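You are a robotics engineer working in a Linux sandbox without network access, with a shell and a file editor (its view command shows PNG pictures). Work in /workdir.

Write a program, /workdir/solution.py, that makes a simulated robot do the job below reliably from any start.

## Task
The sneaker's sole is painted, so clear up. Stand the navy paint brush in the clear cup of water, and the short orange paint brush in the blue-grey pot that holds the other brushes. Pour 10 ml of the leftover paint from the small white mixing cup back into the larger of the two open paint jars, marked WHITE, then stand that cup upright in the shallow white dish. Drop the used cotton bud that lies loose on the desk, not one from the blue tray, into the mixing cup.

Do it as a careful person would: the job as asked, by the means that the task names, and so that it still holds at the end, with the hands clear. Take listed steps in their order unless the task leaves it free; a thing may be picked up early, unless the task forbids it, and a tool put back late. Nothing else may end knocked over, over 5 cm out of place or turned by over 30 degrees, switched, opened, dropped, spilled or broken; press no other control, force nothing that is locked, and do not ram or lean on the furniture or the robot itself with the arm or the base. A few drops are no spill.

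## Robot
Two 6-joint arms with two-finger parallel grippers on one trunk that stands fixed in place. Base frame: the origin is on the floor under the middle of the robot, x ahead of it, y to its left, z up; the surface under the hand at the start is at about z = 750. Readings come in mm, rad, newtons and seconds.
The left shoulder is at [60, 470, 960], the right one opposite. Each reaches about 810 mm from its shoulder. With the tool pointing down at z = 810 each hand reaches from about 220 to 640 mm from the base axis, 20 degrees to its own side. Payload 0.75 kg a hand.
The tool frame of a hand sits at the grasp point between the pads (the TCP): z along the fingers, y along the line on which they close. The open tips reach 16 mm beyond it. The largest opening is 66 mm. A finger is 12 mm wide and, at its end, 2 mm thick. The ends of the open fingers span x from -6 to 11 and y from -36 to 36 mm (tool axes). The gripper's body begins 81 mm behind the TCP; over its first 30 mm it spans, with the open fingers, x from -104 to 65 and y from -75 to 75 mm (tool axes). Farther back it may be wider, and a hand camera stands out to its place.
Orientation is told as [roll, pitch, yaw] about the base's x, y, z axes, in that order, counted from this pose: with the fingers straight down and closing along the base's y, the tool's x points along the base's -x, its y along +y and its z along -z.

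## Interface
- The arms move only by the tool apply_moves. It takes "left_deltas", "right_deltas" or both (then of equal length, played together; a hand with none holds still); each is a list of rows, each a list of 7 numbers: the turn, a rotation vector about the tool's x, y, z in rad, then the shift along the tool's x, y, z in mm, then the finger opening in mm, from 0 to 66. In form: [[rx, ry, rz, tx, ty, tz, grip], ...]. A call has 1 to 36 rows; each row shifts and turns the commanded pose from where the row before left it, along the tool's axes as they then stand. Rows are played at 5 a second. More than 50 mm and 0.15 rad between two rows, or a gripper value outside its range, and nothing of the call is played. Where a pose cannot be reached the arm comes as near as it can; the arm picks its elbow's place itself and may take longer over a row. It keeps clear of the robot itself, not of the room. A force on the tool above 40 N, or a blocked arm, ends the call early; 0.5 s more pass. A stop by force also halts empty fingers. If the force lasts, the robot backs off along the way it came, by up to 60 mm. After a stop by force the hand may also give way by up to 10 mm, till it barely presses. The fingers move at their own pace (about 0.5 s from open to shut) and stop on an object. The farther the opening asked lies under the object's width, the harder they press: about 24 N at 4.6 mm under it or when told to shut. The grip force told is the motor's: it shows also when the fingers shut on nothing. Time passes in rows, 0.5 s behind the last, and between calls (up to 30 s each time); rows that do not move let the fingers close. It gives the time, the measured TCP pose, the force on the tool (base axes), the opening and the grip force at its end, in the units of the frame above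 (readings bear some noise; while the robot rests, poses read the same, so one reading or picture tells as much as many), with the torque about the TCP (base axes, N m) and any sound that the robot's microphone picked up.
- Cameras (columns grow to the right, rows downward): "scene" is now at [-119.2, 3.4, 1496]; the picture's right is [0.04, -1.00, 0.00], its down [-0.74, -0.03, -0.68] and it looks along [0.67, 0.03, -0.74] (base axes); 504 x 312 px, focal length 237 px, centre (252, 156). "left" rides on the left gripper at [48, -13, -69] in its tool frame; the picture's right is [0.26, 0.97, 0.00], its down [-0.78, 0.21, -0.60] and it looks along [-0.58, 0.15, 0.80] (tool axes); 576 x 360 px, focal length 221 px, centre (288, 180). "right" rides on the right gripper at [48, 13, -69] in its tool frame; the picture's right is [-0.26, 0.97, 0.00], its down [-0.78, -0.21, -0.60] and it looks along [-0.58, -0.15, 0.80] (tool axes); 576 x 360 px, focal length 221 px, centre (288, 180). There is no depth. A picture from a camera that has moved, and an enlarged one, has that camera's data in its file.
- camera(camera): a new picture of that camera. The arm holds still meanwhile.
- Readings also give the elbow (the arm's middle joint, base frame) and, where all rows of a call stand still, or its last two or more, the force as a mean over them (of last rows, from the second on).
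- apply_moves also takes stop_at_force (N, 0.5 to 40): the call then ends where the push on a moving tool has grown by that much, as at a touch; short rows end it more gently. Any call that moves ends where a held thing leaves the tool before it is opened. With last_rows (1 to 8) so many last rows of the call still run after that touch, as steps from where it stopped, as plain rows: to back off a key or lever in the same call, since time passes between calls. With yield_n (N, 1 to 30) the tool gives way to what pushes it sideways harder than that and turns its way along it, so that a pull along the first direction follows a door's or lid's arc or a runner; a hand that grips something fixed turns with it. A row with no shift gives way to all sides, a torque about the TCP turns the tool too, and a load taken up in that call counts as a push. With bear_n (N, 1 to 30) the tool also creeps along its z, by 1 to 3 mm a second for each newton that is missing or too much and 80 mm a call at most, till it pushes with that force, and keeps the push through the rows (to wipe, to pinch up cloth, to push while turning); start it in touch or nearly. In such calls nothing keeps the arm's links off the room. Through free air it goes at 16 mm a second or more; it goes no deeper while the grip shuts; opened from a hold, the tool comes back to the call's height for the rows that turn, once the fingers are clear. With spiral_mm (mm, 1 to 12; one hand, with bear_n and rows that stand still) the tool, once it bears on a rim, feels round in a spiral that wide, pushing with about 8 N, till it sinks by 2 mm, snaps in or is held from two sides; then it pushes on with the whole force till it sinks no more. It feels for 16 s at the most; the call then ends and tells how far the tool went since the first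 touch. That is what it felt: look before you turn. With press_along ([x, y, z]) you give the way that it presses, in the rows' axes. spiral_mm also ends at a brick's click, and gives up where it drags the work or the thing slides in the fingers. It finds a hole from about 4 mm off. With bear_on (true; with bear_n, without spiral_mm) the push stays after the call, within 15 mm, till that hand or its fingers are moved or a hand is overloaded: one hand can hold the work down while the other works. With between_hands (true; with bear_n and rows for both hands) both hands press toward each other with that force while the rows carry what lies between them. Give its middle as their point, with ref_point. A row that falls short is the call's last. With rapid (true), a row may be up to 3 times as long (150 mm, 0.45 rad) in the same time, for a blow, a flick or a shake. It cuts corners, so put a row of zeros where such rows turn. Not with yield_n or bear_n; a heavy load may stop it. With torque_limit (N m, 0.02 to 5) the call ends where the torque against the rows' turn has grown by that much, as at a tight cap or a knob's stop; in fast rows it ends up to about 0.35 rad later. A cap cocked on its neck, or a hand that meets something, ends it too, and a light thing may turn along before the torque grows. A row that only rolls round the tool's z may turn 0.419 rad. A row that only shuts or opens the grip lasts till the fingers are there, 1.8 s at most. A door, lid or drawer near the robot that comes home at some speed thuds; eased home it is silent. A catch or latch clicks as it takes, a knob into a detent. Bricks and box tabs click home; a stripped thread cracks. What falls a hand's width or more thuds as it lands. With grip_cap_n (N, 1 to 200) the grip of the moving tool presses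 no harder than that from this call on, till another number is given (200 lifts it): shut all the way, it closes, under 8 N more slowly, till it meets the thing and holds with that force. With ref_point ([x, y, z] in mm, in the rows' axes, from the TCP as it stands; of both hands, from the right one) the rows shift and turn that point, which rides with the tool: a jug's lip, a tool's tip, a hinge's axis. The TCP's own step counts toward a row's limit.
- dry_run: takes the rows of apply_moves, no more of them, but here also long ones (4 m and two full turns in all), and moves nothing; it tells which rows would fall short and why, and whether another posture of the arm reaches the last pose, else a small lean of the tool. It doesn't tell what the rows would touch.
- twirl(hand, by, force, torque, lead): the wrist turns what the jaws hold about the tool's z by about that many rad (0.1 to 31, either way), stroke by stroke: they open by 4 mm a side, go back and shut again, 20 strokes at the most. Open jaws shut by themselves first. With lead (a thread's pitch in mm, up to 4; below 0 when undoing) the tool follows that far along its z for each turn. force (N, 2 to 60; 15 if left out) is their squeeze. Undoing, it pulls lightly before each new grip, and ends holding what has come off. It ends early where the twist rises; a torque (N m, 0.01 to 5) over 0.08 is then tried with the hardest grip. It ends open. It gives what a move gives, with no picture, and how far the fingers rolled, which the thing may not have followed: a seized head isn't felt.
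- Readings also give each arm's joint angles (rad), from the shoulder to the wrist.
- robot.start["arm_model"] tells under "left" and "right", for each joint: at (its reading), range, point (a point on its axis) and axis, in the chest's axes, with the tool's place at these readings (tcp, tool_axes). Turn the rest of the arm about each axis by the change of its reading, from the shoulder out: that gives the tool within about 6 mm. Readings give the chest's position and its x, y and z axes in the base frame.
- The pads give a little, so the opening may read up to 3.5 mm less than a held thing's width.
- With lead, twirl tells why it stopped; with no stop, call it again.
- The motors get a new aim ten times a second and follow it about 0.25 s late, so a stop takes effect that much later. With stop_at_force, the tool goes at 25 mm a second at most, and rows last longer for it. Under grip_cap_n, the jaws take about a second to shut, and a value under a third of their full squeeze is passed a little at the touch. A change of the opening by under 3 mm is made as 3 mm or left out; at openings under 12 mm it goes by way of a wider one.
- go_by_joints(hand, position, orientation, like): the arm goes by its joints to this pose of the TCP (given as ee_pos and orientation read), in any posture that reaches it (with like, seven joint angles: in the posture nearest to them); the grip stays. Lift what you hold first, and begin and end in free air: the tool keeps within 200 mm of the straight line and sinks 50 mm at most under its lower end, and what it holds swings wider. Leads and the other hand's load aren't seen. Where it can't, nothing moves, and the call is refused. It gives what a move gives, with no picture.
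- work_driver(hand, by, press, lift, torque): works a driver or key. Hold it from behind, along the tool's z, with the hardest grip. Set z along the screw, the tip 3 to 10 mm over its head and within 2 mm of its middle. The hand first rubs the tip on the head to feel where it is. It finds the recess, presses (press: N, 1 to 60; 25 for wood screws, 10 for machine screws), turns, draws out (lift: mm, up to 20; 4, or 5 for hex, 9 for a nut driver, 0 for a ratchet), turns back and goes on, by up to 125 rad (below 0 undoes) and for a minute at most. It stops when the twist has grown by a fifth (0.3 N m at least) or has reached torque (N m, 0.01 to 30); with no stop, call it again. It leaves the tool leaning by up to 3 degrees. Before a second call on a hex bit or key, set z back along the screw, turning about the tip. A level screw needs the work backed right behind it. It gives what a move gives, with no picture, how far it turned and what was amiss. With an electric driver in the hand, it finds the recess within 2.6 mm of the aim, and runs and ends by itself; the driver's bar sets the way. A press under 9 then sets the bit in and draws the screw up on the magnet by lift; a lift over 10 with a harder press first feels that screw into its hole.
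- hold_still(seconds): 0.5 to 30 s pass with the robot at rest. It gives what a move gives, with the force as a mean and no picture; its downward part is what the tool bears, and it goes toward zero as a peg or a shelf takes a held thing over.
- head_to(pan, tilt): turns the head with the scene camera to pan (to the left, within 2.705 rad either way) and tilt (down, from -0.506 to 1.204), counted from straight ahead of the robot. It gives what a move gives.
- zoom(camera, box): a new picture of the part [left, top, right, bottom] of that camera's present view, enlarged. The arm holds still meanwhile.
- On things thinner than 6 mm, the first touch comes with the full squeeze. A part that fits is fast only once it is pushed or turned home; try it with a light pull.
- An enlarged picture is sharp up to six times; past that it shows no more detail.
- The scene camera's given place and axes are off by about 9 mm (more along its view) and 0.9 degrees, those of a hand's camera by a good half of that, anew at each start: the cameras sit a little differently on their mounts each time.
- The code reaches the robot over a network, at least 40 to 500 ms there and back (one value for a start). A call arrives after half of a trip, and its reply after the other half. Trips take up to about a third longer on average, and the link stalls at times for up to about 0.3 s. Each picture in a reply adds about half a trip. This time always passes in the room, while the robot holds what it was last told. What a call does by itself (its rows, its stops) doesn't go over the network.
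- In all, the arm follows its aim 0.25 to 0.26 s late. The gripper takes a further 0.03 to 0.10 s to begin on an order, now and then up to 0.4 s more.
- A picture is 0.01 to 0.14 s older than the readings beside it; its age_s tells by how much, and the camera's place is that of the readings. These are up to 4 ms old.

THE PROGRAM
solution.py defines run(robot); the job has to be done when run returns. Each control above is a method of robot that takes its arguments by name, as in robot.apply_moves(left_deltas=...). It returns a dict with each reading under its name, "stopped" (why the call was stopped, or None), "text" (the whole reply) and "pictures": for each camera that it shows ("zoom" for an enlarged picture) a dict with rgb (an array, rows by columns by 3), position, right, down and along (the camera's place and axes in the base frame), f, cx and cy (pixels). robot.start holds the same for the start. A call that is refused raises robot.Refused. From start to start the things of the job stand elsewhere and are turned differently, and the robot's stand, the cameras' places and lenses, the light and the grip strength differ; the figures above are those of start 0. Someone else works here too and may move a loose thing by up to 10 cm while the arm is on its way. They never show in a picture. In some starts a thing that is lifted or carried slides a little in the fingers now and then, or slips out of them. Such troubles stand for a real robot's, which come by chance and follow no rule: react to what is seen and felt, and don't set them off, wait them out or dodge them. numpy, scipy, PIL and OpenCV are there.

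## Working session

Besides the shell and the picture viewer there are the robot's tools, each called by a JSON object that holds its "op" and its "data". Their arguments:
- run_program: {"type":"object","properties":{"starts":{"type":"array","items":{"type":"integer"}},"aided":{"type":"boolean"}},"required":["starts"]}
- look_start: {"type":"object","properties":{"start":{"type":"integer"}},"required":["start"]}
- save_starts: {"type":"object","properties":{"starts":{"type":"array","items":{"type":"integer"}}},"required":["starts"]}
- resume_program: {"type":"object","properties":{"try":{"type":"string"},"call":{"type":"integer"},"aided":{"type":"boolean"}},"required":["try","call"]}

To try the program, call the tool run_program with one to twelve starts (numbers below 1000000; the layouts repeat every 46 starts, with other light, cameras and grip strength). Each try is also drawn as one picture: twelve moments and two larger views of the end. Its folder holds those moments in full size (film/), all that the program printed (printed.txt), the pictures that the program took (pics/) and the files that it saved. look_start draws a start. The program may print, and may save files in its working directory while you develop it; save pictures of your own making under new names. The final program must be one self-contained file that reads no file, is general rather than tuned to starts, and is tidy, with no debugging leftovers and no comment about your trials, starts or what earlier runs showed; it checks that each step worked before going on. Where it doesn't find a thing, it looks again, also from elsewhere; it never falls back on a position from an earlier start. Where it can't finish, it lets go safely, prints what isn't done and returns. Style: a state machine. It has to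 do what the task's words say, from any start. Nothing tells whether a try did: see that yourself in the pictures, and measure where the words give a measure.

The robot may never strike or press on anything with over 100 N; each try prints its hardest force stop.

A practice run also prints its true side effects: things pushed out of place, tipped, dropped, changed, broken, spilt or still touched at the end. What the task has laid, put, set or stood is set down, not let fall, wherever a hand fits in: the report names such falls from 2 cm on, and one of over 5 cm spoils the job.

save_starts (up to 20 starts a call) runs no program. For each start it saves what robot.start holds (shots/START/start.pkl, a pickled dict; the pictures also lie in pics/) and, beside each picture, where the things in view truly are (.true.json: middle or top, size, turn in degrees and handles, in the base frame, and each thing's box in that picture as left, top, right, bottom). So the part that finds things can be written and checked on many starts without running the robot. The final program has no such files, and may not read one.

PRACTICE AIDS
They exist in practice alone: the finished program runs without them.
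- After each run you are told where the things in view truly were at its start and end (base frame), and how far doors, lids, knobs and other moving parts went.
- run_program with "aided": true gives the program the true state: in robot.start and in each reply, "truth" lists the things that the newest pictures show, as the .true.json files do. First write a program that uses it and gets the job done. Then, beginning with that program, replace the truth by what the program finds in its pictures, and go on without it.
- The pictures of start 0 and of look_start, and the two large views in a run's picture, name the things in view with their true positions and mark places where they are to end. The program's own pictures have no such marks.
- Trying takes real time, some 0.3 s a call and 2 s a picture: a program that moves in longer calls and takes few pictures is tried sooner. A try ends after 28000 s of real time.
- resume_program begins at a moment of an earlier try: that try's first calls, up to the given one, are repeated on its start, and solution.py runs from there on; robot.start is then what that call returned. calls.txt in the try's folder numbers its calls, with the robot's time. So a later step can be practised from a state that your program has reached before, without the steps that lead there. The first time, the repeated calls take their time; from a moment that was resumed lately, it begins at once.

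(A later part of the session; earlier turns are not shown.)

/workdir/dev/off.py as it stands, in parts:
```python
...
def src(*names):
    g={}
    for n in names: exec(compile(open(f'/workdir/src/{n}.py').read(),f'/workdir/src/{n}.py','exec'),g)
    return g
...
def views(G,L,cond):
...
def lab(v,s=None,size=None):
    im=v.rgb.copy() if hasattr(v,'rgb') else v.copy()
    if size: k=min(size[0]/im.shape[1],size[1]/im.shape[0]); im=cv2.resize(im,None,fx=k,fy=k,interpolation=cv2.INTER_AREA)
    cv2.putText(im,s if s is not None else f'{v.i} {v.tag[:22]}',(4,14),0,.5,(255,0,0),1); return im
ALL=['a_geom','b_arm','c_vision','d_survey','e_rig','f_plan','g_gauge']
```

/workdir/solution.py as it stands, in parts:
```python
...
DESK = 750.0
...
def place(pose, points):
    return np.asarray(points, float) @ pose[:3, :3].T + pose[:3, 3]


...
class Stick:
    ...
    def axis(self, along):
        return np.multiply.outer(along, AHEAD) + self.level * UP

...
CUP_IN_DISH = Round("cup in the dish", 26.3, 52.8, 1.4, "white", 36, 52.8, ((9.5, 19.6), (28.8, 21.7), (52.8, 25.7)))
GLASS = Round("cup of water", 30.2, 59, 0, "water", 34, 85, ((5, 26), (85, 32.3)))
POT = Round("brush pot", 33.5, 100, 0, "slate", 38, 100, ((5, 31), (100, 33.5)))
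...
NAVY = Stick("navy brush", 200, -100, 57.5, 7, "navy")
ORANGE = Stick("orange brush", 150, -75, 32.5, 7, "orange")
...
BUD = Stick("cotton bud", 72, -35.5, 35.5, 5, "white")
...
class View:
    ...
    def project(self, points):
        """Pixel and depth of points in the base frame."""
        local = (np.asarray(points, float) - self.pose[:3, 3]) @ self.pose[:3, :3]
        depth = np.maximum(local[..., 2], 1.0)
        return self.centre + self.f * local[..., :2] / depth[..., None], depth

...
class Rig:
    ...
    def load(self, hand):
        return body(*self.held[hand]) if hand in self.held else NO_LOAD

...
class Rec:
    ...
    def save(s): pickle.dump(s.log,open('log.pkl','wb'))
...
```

{"op": "run_program", "data": {"starts": [149,59,100,54,68,101], "aided": true}}

```text
start 149: the program ran to its end; ended at 545 s after 315 calls; force stops 0; side effects: none; picture: runs/048_start149/film.png
truly, at the start (base frame, mm): navy paint brush middle [337.0, -198.0, 753.0], turned 132.0 degrees; rinsing cup middle [588.0, 75.0, 793.0], turned 81.0 degrees; short orange paint brush middle [290.0, -33.0, 753.0], turned 113.0 degrees; brush pot middle [555.0, -175.0, 800.0], turned 180.0 degrees; mixing cup middle [428.0, 30.0, 773.0], turned -37.0 degrees; white paint jar middle [483.0, 273.0, 771.0], turned 73.0 degrees; white paint dish middle [387.0, 239.0, 764.0], turned 47.0 degrees; cotton bud middle [590.0, 165.0, 752.0], turned 17.0 degrees; red paint brush middle [535.0, -182.0, 838.0], turned 179.0 degrees; yellow paint brush middle [534.0, -169.0, 837.0], turned -178.0 degrees; yellow jar cap middle [534.0, 396.0, 789.0], turned -90.0 degrees; middle desk drawer middle [359.0, 175.0, 633.0], slid to 0.0 (shut 0.0, open 220.0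); wax dauber middle [542.0, -92.0, 785.0], turned -180.0 degrees; folded cleaning cloth middle [605.0, 260.0, 753.0], its own corners [[667.0, 330.0, 751.0], [660.0, 331.0, 753.0], [661.0, 327.0, 754.0], [665.0, 323.0, 756.0]], 27% lying open; yellow paint jar middle [534.0, 396.0, 771.0], turned -90.0 degrees
truly, at the end (base frame, mm): navy paint brush middle [588.0, 43.0, 844.0], turned 88.0 degrees; rinsing cup middle [588.0, 75.0, 793.0], turned 81.0 degrees; brush pot middle [555.0, -175.0, 800.0], turned 180.0 degrees; mixing cup middle [389.0, 240.0, 780.0], turned -127.0 degrees; white paint jar middle [483.0, 273.0, 771.0], turned 73.0 degrees; white paint dish middle [387.0, 239.0, 764.0], turned 47.0 degrees; cotton bud middle [387.0, 260.0, 800.0], turned -92.0 degrees; black jar cap middle [536.0, 472.0, 789.0], turned -90.0 degrees; yellow jar cap middle [534.0, 396.0, 789.0], turned -90.0 degrees; black paint jar middle [536.0, 472.0, 771.0], turned -90.0 degrees; yellow paint jar middle [534.0, 396.0, 771.0], turned -90.0 degrees; kitchen scale tare button middle [554.0, -555.0, 769.0], slid to -0.0 (shut 0.0, open 2.0); red jar cap middle [597.0, 416.0, 789.0], turned -90.0 degrees; red paint jar middle [597.0, 416.0, 771.0], turned -90.0 degrees; right desk drawer middle [359.0, -385.0, 633.0], slid to 0.0 (shut 0.0, open 220.0); sponge middle [570.0, 680.0, 766.0]
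truly, parts that move: middle desk drawer slides from 0 (shut) to 220 (open) mm: 0 at the start, 0 to 0 on the way, 0 at the end; right desk drawer slides from 0 (shut) to 220 (open) mm: 0 at the start, 0 to 0 on the way, 0 at the end; kitchen scale tare button slides from 0 (shut) to 2 (open) mm: -0 at the start, -0 to -0 on the way, -0 at the end
by its level the jar has got 9.4 ml

start 59: the program ran to its end; ended at 475 s after 301 calls; force stops 0; side effects: none; picture: runs/048_start59/film.png
truly, at the start (base frame, mm): navy paint brush middle [357.0, -349.0, 753.0], turned -59.0 degrees; rinsing cup middle [479.0, -150.0, 793.0], turned -145.0 degrees; short orange paint brush middle [260.0, -174.0, 753.0], turned -95.0 degrees; brush pot middle [505.0, -325.0, 800.0], turned 180.0 degrees; mixing cup middle [264.0, -35.0, 773.0], turned 91.0 degrees; white paint jar middle [368.0, 114.0, 771.0], turned 13.0 degrees; white paint dish middle [290.0, 115.0, 764.0], turned -97.0 degrees; cotton bud middle [490.0, -81.0, 752.0], turned -11.0 degrees; yellow jar cap middle [484.0, 246.0, 789.0], turned -90.0 degrees; folded cleaning cloth middle [555.0, 110.0, 753.0], its own corners [[617.0, 180.0, 751.0], [610.0, 181.0, 753.0], [611.0, 177.0, 754.0], [615.0, 173.0, 756.0]], 27% lying open; yellow paint jar middle [484.0, 246.0, 771.0], turned -90.0 degrees; wax dauber middle [492.0, -242.0, 785.0], turned -180.0 degrees; red jar cap middle [547.0, 266.0, 789.0], turned -90.0 degrees; yellow paint brush middle [484.0, -319.0, 837.0], turned -178.0 degrees; black jar cap middle [486.0, 322.0, 789.0], turned -90.0 degrees; red paint jar middle [547.0, 266.0, 771.0], turned -90.0 degrees
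truly, at the end (base frame, mm): navy paint brush middle [452.0, -169.0, 844.0], turned 38.0 degrees; rinsing cup middle [479.0, -150.0, 793.0], turned -145.0 degrees; short orange paint brush middle [522.0, -322.0, 822.0], turned 66.0 degrees; brush pot middle [505.0, -325.0, 800.0], turned 180.0 degrees; mixing cup middle [291.0, 116.0, 780.0], turned 93.0 degrees; white paint jar middle [368.0, 114.0, 771.0], turned 13.0 degrees; white paint dish middle [290.0, 115.0, 764.0], turned -97.0 degrees; cotton bud middle [300.0, 129.0, 796.0], turned -122.0 degrees; red paint brush middle [484.0, -330.0, 837.0], turned 178.0 degrees; black jar cap middle [486.0, 322.0, 789.0], turned -90.0 degrees; sponge middle [520.0, 530.0, 766.0]; small spray bottle middle [530.0, 670.0, 862.0], turned -150.0 degrees; black paint jar middle [486.0, 322.0, 771.0], turned -90.0 degrees; yellow jar cap middle [484.0, 246.0, 789.0], turned -90.0 degrees; wax dauber middle [492.0, -242.0, 785.0], turned -180.0 degrees; yellow paint jar middle [484.0, 246.0, 771.0], turned -90.0 degrees
truly, parts that move: middle desk drawer slides from 0 (shut) to 220 (open) mm: 0 at the start, 0 to 0 on the way, 0 at the end; kitchen scale tare button slides from 0 (shut) to 2 (open) mm: -0 at the start, -0 to -0 on the way, -0 at the end; right desk drawer slides from 0 (shut) to 220 (open) mm: 0 at the start, 0 to 0 on the way, 0 at the end; small spray bottle trigger turns from 0 (shut) to 20 (open) degrees: -0 at the start, -0 to -0 on the way, -0 at the end
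trouble: the orange brush does not show where it was expected
by its level the jar has got 11.0 ml

start 100: the program ran to its end; ended at 591 s after 375 calls; force stops 0; side effects: none; picture: runs/048_start100/film.png
truly, at the start (base frame, mm): navy paint brush middle [278.0, -353.0, 753.0], turned -140.0 degrees; rinsing cup middle [456.0, -113.0, 793.0], turned 125.0 degrees; short orange paint brush middle [231.0, -196.0, 753.0], turned 109.0 degrees; brush pot middle [505.0, -325.0, 800.0], turned 180.0 degrees; mixing cup middle [242.0, -55.0, 773.0], turned 101.0 degrees; white paint jar middle [352.0, 152.0, 771.0], turned 30.0 degrees; white paint dish middle [295.0, 342.0, 764.0], turned 121.0 degrees; cotton bud middle [548.0, -5.0, 752.0], turned -158.0 degrees; yellow paint brush middle [484.0, -319.0, 837.0], turned -178.0 degrees; yellow jar cap middle [484.0, 246.0, 789.0], turned -90.0 degrees; folded cleaning cloth middle [555.0, 110.0, 753.0], its own corners [[617.0, 180.0, 751.0], [610.0, 180.0, 753.0], [611.0, 176.0, 754.0], [615.0, 173.0, 756.0]], 27% lying open; yellow paint jar middle [484.0, 246.0, 771.0], turned -90.0 degrees; wax dauber middle [492.0, -242.0, 785.0], turned 180.0 degrees; red jar cap middle [547.0, 266.0, 789.0], turned -90.0 degrees; black jar cap middle [486.0, 322.0, 789.0], turned -90.0 degrees; red paint jar middle [547.0, 266.0, 771.0], turned -90.0 degrees
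truly, at the end (base frame, mm): navy paint brush middle [479.0, -135.0, 842.0], turned 135.0 degrees; rinsing cup middle [456.0, -113.0, 793.0], turned 125.0 degrees; short orange paint brush middle [521.0, -319.0, 822.0], turned 77.0 degrees; brush pot middle [505.0, -325.0, 800.0], turned 180.0 degrees; mixing cup middle [295.0, 342.0, 780.0], turned 146.0 degrees; white paint jar middle [352.0, 152.0, 771.0], turned 30.0 degrees; white paint dish middle [295.0, 342.0, 764.0], turned 121.0 degrees; cotton bud middle [286.0, 355.0, 796.0], turned 118.0 degrees; black jar cap middle [486.0, 322.0, 789.0], turned -90.0 degrees; sponge middle [520.0, 530.0, 766.0]; small spray bottle middle [530.0, 670.0, 862.0], turned -150.0 degrees; black paint jar middle [486.0, 322.0, 771.0], turned -90.0 degrees; yellow jar cap middle [484.0, 246.0, 789.0], turned -90.0 degrees; wax dauber middle [492.0, -242.0, 785.0], turned 180.0 degrees; yellow paint jar middle [484.0, 246.0, 771.0], turned -90.0 degrees; red jar cap middle [547.0, 266.0, 789.0], turned -90.0 degrees
truly, parts that move: right desk drawer slides from 0 (shut) to 220 (open) mm: 0 at the start, 0 to 0 on the way, 0 at the end; middle desk drawer slides from 0 (shut) to 220 (open) mm: 0 at the start, 0 to 0 on the way, 0 at the end; small spray bottle trigger turns from 0 (shut) to 20 (open) degrees: -0 at the start, -0 to -0 on the way, -0 at the end; left desk drawer slides from 0 (shut) to 220 (open) mm: 0 at the start, 0 to 0 on the way, 0 at the end
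by its level the jar has got 10.1 ml

start 54: the program ran to its end; ended at 598 s after 403 calls; force stops 0; side effects: none; picture: runs/048_start54/film.png
truly, at the start (base frame, mm): navy paint brush middle [278.0, -353.0, 753.0], turned -140.0 degrees; rinsing cup middle [456.0, -113.0, 793.0], turned 125.0 degrees; short orange paint brush middle [231.0, -196.0, 753.0], turned 109.0 degrees; brush pot middle [505.0, -325.0, 800.0], turned 180.0 degrees; mixing cup middle [242.0, -55.0, 773.0], turned 101.0 degrees; white paint jar middle [352.0, 152.0, 771.0], turned 30.0 degrees; white paint dish middle [295.0, 342.0, 764.0], turned 121.0 degrees; cotton bud middle [548.0, -5.0, 752.0], turned -158.0 degrees; red paint brush middle [484.0, -332.0, 838.0], turned 179.0 degrees; yellow paint brush middle [484.0, -319.0, 837.0], turned -178.0 degrees; wax dauber middle [492.0, -242.0, 785.0], turned 180.0 degrees; open wax tin middle [590.0, -295.0, 760.0], turned 180.0 degrees; yellow jar cap middle [484.0, 246.0, 789.0], turned -90.0 degrees; folded cleaning cloth middle [555.0, 110.0, 753.0], its own corners [[617.0, 180.0, 751.0], [610.0, 180.0, 753.0], [611.0, 176.0, 754.0], [615.0, 173.0, 756.0]], 27% lying open; yellow paint jar middle [484.0, 246.0, 771.0], turned -90.0 degrees; brown sneaker middle [629.0, -435.0, 801.0], turned -176.0 degrees
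truly, at the end (base frame, mm): navy paint brush middle [480.0, -133.0, 842.0], turned 136.0 degrees; rinsing cup middle [456.0, -113.0, 793.0], turned 125.0 degrees; short orange paint brush middle [522.0, -324.0, 822.0], turned 59.0 degrees; brush pot middle [505.0, -325.0, 800.0], turned 180.0 degrees; mixing cup middle [294.0, 344.0, 780.0], turned 131.0 degrees; white paint jar middle [352.0, 152.0, 771.0], turned 30.0 degrees; white paint dish middle [295.0, 342.0, 764.0], turned 121.0 degrees; cotton bud middle [284.0, 361.0, 800.0], turned 120.0 degrees; black jar cap middle [486.0, 322.0, 789.0], turned -90.0 degrees; sponge middle [520.0, 530.0, 766.0]; small spray bottle middle [530.0, 670.0, 862.0], turned -150.0 degrees; black paint jar middle [486.0, 322.0, 771.0], turned -90.0 degrees; yellow jar cap middle [484.0, 246.0, 789.0], turned -90.0 degrees; wax dauber middle [492.0, -242.0, 785.0], turned 180.0 degrees; yellow paint jar middle [484.0, 246.0, 771.0], turned -90.0 degrees; red jar cap middle [547.0, 266.0, 789.0], turned -90.0 degrees
truly, parts that move: left desk drawer slides from 0 (shut) to 220 (open) mm: 0 at the start, 0 to 0 on the way, 0 at the end; right desk drawer slides from 0 (shut) to 220 (open) mm: 0 at the start, 0 to 0 on the way, 0 at the end; middle desk drawer slides from 0 (shut) to 220 (open) mm: 0 at the start, 0 to 0 on the way, 0 at the end; small spray bottle trigger turns from 0 (shut) to 20 (open) degrees: -0 at the start, -0 to -0 on the way, -0 at the end; kitchen scale tare button slides from 0 (shut) to 2 (open) mm: -0 at the start, -0 to -0 on the way, -0 at the end
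trouble: the navy brush is not in the hand
by its level the jar has got 9.9 ml

start 68: the program ran to its end; ended at 505 s after 334 calls; force stops 0; side effects: none; picture: runs/048_start68/film.png
truly, at the start (base frame, mm): navy paint brush middle [301.0, -348.0, 753.0], turned -20.0 degrees; rinsing cup middle [484.0, -113.0, 793.0], turned -58.0 degrees; short orange paint brush middle [293.0, -191.0, 753.0], turned 96.0 degrees; brush pot middle [505.0, -325.0, 800.0], turned 180.0 degrees; mixing cup middle [250.0, -50.0, 773.0], turned 30.0 degrees; white paint jar middle [313.0, 77.0, 771.0], turned 95.0 degrees; white paint dish middle [352.0, 327.0, 764.0], turned -101.0 degrees; cotton bud middle [523.0, 2.0, 752.0], turned 28.0 degrees; red paint brush middle [485.0, -332.0, 838.0], turned 179.0 degrees; yellow paint brush middle [484.0, -319.0, 837.0], turned -178.0 degrees; wax dauber middle [492.0, -242.0, 785.0], turned -180.0 degrees; open wax tin middle [590.0, -295.0, 760.0], turned 180.0 degrees; brown sneaker middle [630.0, -435.0, 801.0], turned -176.0 degrees; yellow jar cap middle [484.0, 246.0, 789.0], turned -90.0 degrees; yellow paint jar middle [484.0, 246.0, 771.0], turned -90.0 degrees; grey insole middle [682.0, -177.0, 752.0], turned 3.0 degrees
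truly, at the end (base frame, mm): navy paint brush middle [506.0, -135.0, 842.0], turned 137.0 degrees; rinsing cup middle [484.0, -113.0, 793.0], turned -58.0 degrees; short orange paint brush middle [521.0, -323.0, 822.0], turned 63.0 degrees; brush pot middle [505.0, -325.0, 800.0], turned 180.0 degrees; mixing cup middle [352.0, 329.0, 780.0], turned 74.0 degrees; white paint jar middle [313.0, 77.0, 771.0], turned 95.0 degrees; white paint dish middle [352.0, 327.0, 764.0], turned -101.0 degrees; cotton bud middle [355.0, 310.0, 799.0], turned -74.0 degrees; black jar cap middle [486.0, 322.0, 789.0], turned -90.0 degrees; sponge middle [520.0, 530.0, 766.0]; small spray bottle middle [530.0, 670.0, 862.0], turned -150.0 degrees; black paint jar middle [486.0, 322.0, 771.0], turned -90.0 degrees; yellow jar cap middle [484.0, 246.0, 789.0], turned -90.0 degrees; yellow paint jar middle [484.0, 246.0, 771.0], turned -90.0 degrees; wax dauber middle [492.0, -242.0, 785.0], turned -180.0 degrees; red jar cap middle [547.0, 266.0, 789.0], turned -90.0 degrees
truly, parts that move: middle desk drawer slides from 0 (shut) to 220 (open) mm: 0 at the start, 0 to 0 on the way, 0 at the end; right desk drawer slides from 0 (shut) to 220 (open) mm: 0 at the start, 0 to 0 on the way, 0 at the end; small spray bottle trigger turns from 0 (shut) to 20 (open) degrees: -0 at the start, -0 to -0 on the way, -0 at the end; left desk drawer slides from 0 (shut) to 220 (open) mm: 0 at the start, 0 to 0 on the way, 0 at the end
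by its level the jar has got 10.0 ml

start 101: the program ran to its end; ended at 530 s after 339 calls; force stops 0; side effects: none; picture: runs/048_start101/film.png
truly, at the start (base frame, mm): navy paint brush middle [282.0, -379.0, 753.0], turned 40.0 degrees; rinsing cup middle [446.0, -163.0, 793.0], turned 180.0 degrees; short orange paint brush middle [242.0, -5.0, 753.0], turned 0.0 degrees; brush pot middle [455.0, -325.0, 800.0], turned 180.0 degrees; mixing cup middle [250.0, -107.0, 773.0], turned 168.0 degrees; white paint jar middle [401.0, 167.0, 771.0], turned 108.0 degrees; white paint dish middle [241.0, 124.0, 764.0], turned 115.0 degrees; cotton bud middle [459.0, -72.0, 752.0], turned 145.0 degrees; red paint brush middle [434.0, -332.0, 838.0], turned 179.0 degrees; yellow paint brush middle [434.0, -319.0, 837.0], turned -178.0 degrees; wax dauber middle [442.0, -242.0, 785.0], turned 180.0 degrees; yellow jar cap middle [434.0, 246.0, 789.0], turned -90.0 degrees; folded cleaning cloth middle [505.0, 110.0, 753.0], its own corners [[567.0, 180.0, 751.0], [560.0, 180.0, 753.0], [561.0, 176.0, 754.0], [565.0, 173.0, 756.0]], 27% lying open; open wax tin middle [540.0, -295.0, 760.0], turned 180.0 degrees; yellow paint jar middle [434.0, 246.0, 771.0], turned -90.0 degrees; brown sneaker middle [579.0, -435.0, 801.0], turned -176.0 degrees
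truly, at the end (base frame, mm): navy paint brush middle [474.0, -178.0, 842.0], turned 148.0 degrees; rinsing cup middle [446.0, -163.0, 793.0], turned 180.0 degrees; short orange paint brush middle [471.0, -319.0, 822.0], turned 78.0 degrees; brush pot middle [455.0, -325.0, 800.0], turned 180.0 degrees; mixing cup middle [240.0, 125.0, 780.0], turned 154.0 degrees; white paint jar middle [401.0, 167.0, 771.0], turned 108.0 degrees; white paint dish middle [241.0, 124.0, 764.0], turned 115.0 degrees; cotton bud middle [240.0, 139.0, 796.0], turned 87.0 degrees; red paint brush middle [434.0, -331.0, 838.0], turned 179.0 degrees; black jar cap middle [436.0, 322.0, 789.0], turned -90.0 degrees; sponge middle [470.0, 530.0, 766.0]; small spray bottle middle [480.0, 670.0, 862.0], turned -150.0 degrees; black paint jar middle [436.0, 322.0, 771.0], turned -90.0 degrees; yellow jar cap middle [434.0, 246.0, 789.0], turned -90.0 degrees; red jar cap middle [497.0, 266.0, 789.0], turned -90.0 degrees; yellow paint jar middle [434.0, 246.0, 771.0], turned -90.0 degrees
truly, parts that move: small spray bottle trigger turns from 0 (shut) to 20 (open) degrees: -0 at the start, -0 to -0 on the way, -0 at the end
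trouble: the right arm was stopped: stopped in row 9 (right hand): the held thing left the tool; the commanded pose is now the measured one
trouble: the navy brush is not in the hand
by its level the jar has got 9.8 ml
```

```bash
cd /workdir && ./mk && cp solution.py old/clean_049.py && cat > tmp/ov.py <<'E'
from off import *
from PIL import Image
G=src(*ALL); globals().update(G); T=[]
for r in sys.argv[1:]:
    L=pickle.load(open(f'runs/{r}/log.pkl','rb')); row={}
    for v in views(G,L,lambda tag,n,k:'watch' in tag):
        N=v.note
        if not N.get('held'): continue
        (h,(name,H)),=N['held'].items(); ves={'navy brush':GLASS,'orange brush':POT,'cotton bud':CUP_IN_DISH}[name]; th={t.name:t for t in(NAVY,ORANGE,BUD)}[name]
        ends=place(N['tools'][h]@H,th.axis([-th.length/2,th.length/2])); lo=ends[ends[:,2].argmin()]
        c=v.project(np.r_[N['marks'][ves.name][:2],DESK+ves.height+15])[0]; s=55 if th is not BUD else 45
        im=cv2.getRectSubPix(v.rgb,(2*s,2*s),tuple(map(float,c))); im=cv2.resize(im,(240,240),interpolation=cv2.INTER_CUBIC)
        row[(name,lo[2]>DESK+ves.height)]=lab(im,r[9:])
    T.append(np.hstack([row.get((n,o),np.zeros((240,240,3),np.uint8)) for n in('navy brush','orange brush','cotton bud') for o in(True,False)]))
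Image.fromarray(np.vstack(T)).save('tmp/a.png')
E
./py tmp/ov.py 048_start{149,59,100,54,68,101}; for s in 54 101; do grep -B8 -A3 '!!' runs/048_start$s/dbg.txt | cut -c1-170 | head -30; echo; done
```

```text
   buds 0.94[549.  -5.]
   grasp right  tilt -30 bank 0 skew 15 1
== pick:navy t=154 call 109
   look r 0mm *navy 1.00/0.9 +0 [ 0.2 -0.1]
   MOVED 115 navy paint brush [278.0, -353.0, 753.0] [311.0, -420.0, 753.0] t 164.3
   touch -1.6
   shut: width 0.0 force [0.7 1.7 7.2] toe z -1.6
   hold1 0.04 [ 0.2  1.  -0.2] [ 0.5 -0.2 -0.6] width 0.0  ('true', [2.0, -54.0, 72.0])
   !! Trouble('the navy brush is not in the hand')
== recover:navy t=183 call 130
== look_over:navy t=183 call 130
   pot [-1  0] water [0 0] orange [ 1 -1] cup [1 0] jar [0 0] dish [-1  0] navy [0 0]

   look r 2mm  +6 
   buds 0.89[460. -74.]
   grasp right  tilt -10 bank 0 skew 15 1
== pick:navy t=160 call 113
   look r 1mm *navy 0.90/1.0 +0 [-0.7  2.1]
   touch 0.0
   MOVED 128 navy paint brush [282.0, -379.0, 753.0] [275.0, -372.0, 754.0] t 188.1
   shut: width 4.6 force [0.2 0.5 0. ] toe z 0.3
   !! Trouble('the right arm was stopped: stopped in row 9 (right hand): the held thing left the tool; the commanded pose is now the measured one')
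== recover:navy t=192 call 130
   hold1 0.80 [-0.2 -1.7 -0.9] [-1.8  1.3 31.3] width 0.0  ('true', [-3.0, -0.0, 61.0])
   !! Trouble('the navy brush is not in the hand')
== recover:navy t=196 call 133
== look_over:navy t=196 call 133
   pot [ 0 -1] water [ 1 -1] orange [-1 -1] cup [ 0 -1] jar [ 0 -1] dish [0 0] navy [ 0 -2]
```

View /workdir/tmp/a.png

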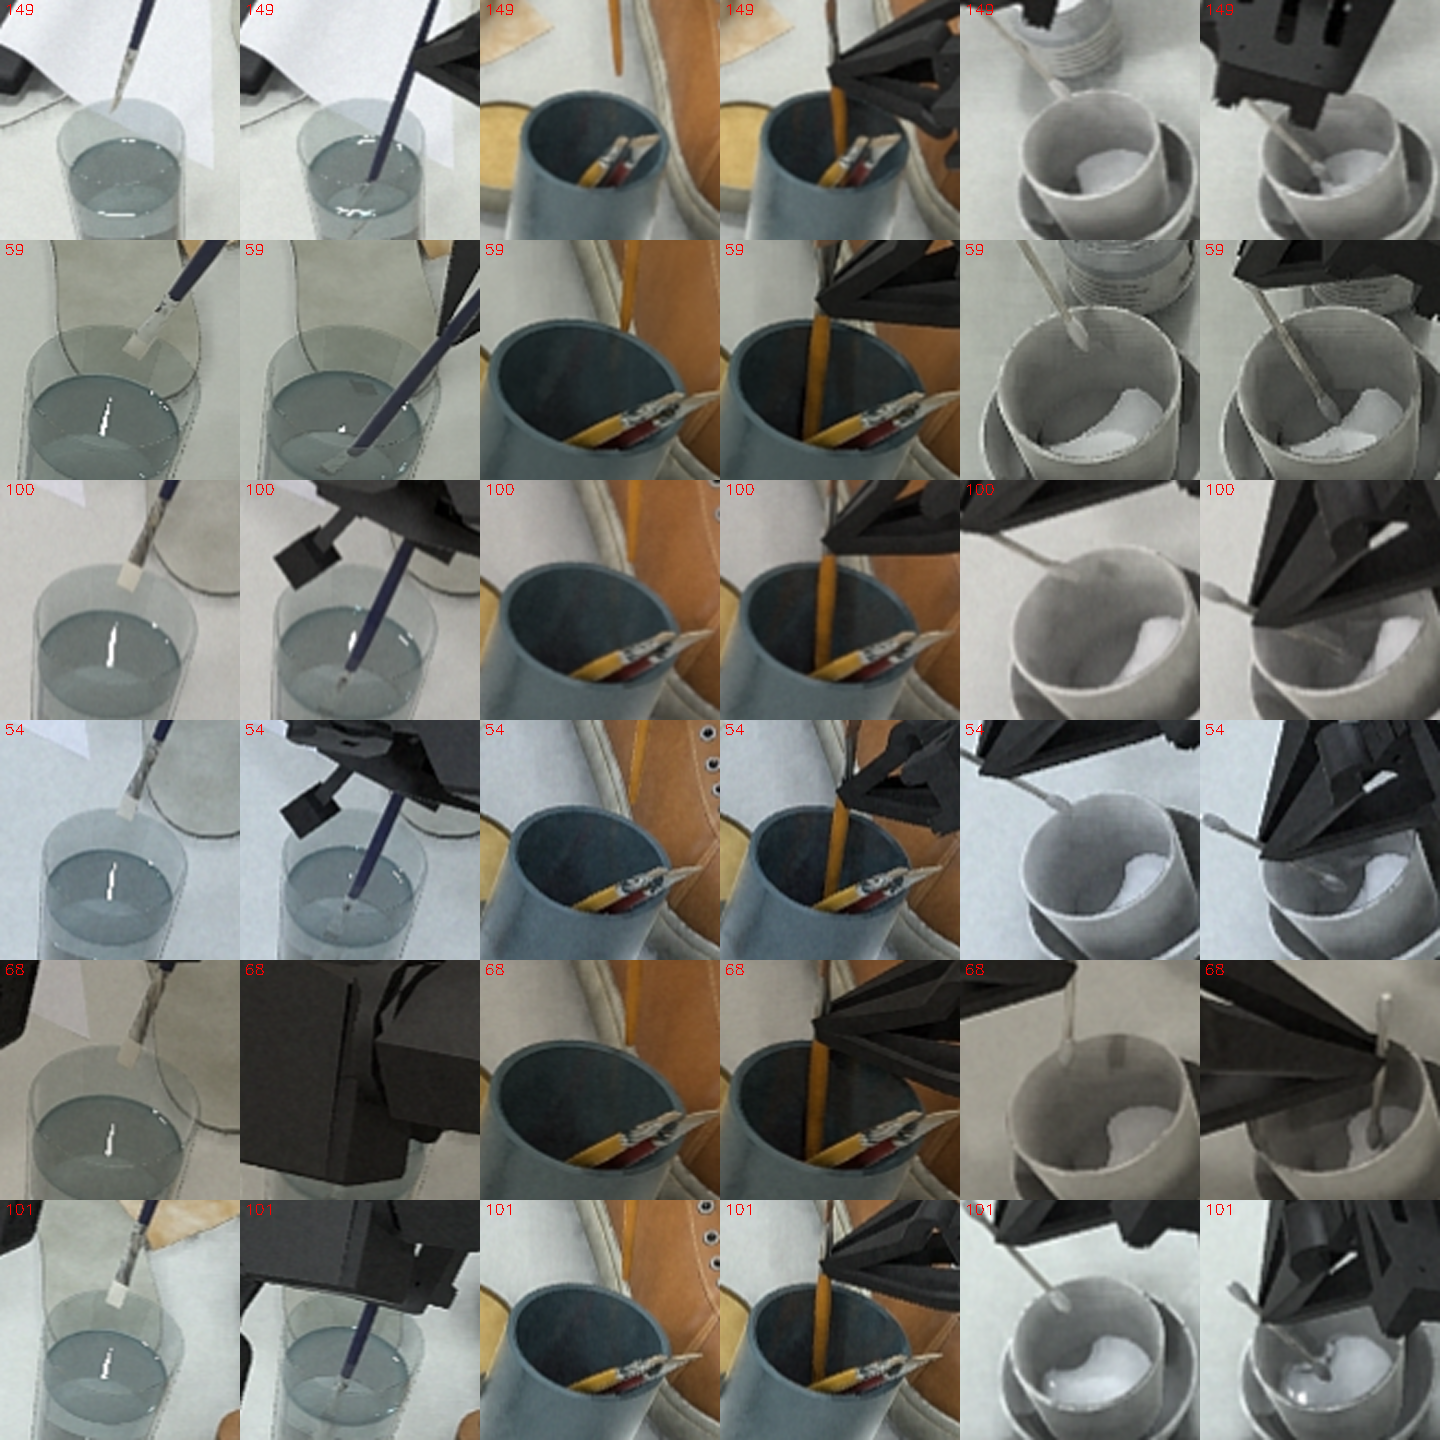

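```bash
cd /workdir && cmp solution.py old/clean_049.py && ./py tmp/lint.py && grep -c -E 'truth|pickle|open\(' solution.py; ls runs | sed 's/.*start//' | sort -n | uniq | tail -5 | tr '\n' ' '
```

```text
once: []
unused top: []
attr never read []
undefined set()
0
149 161 191 193 239 
```

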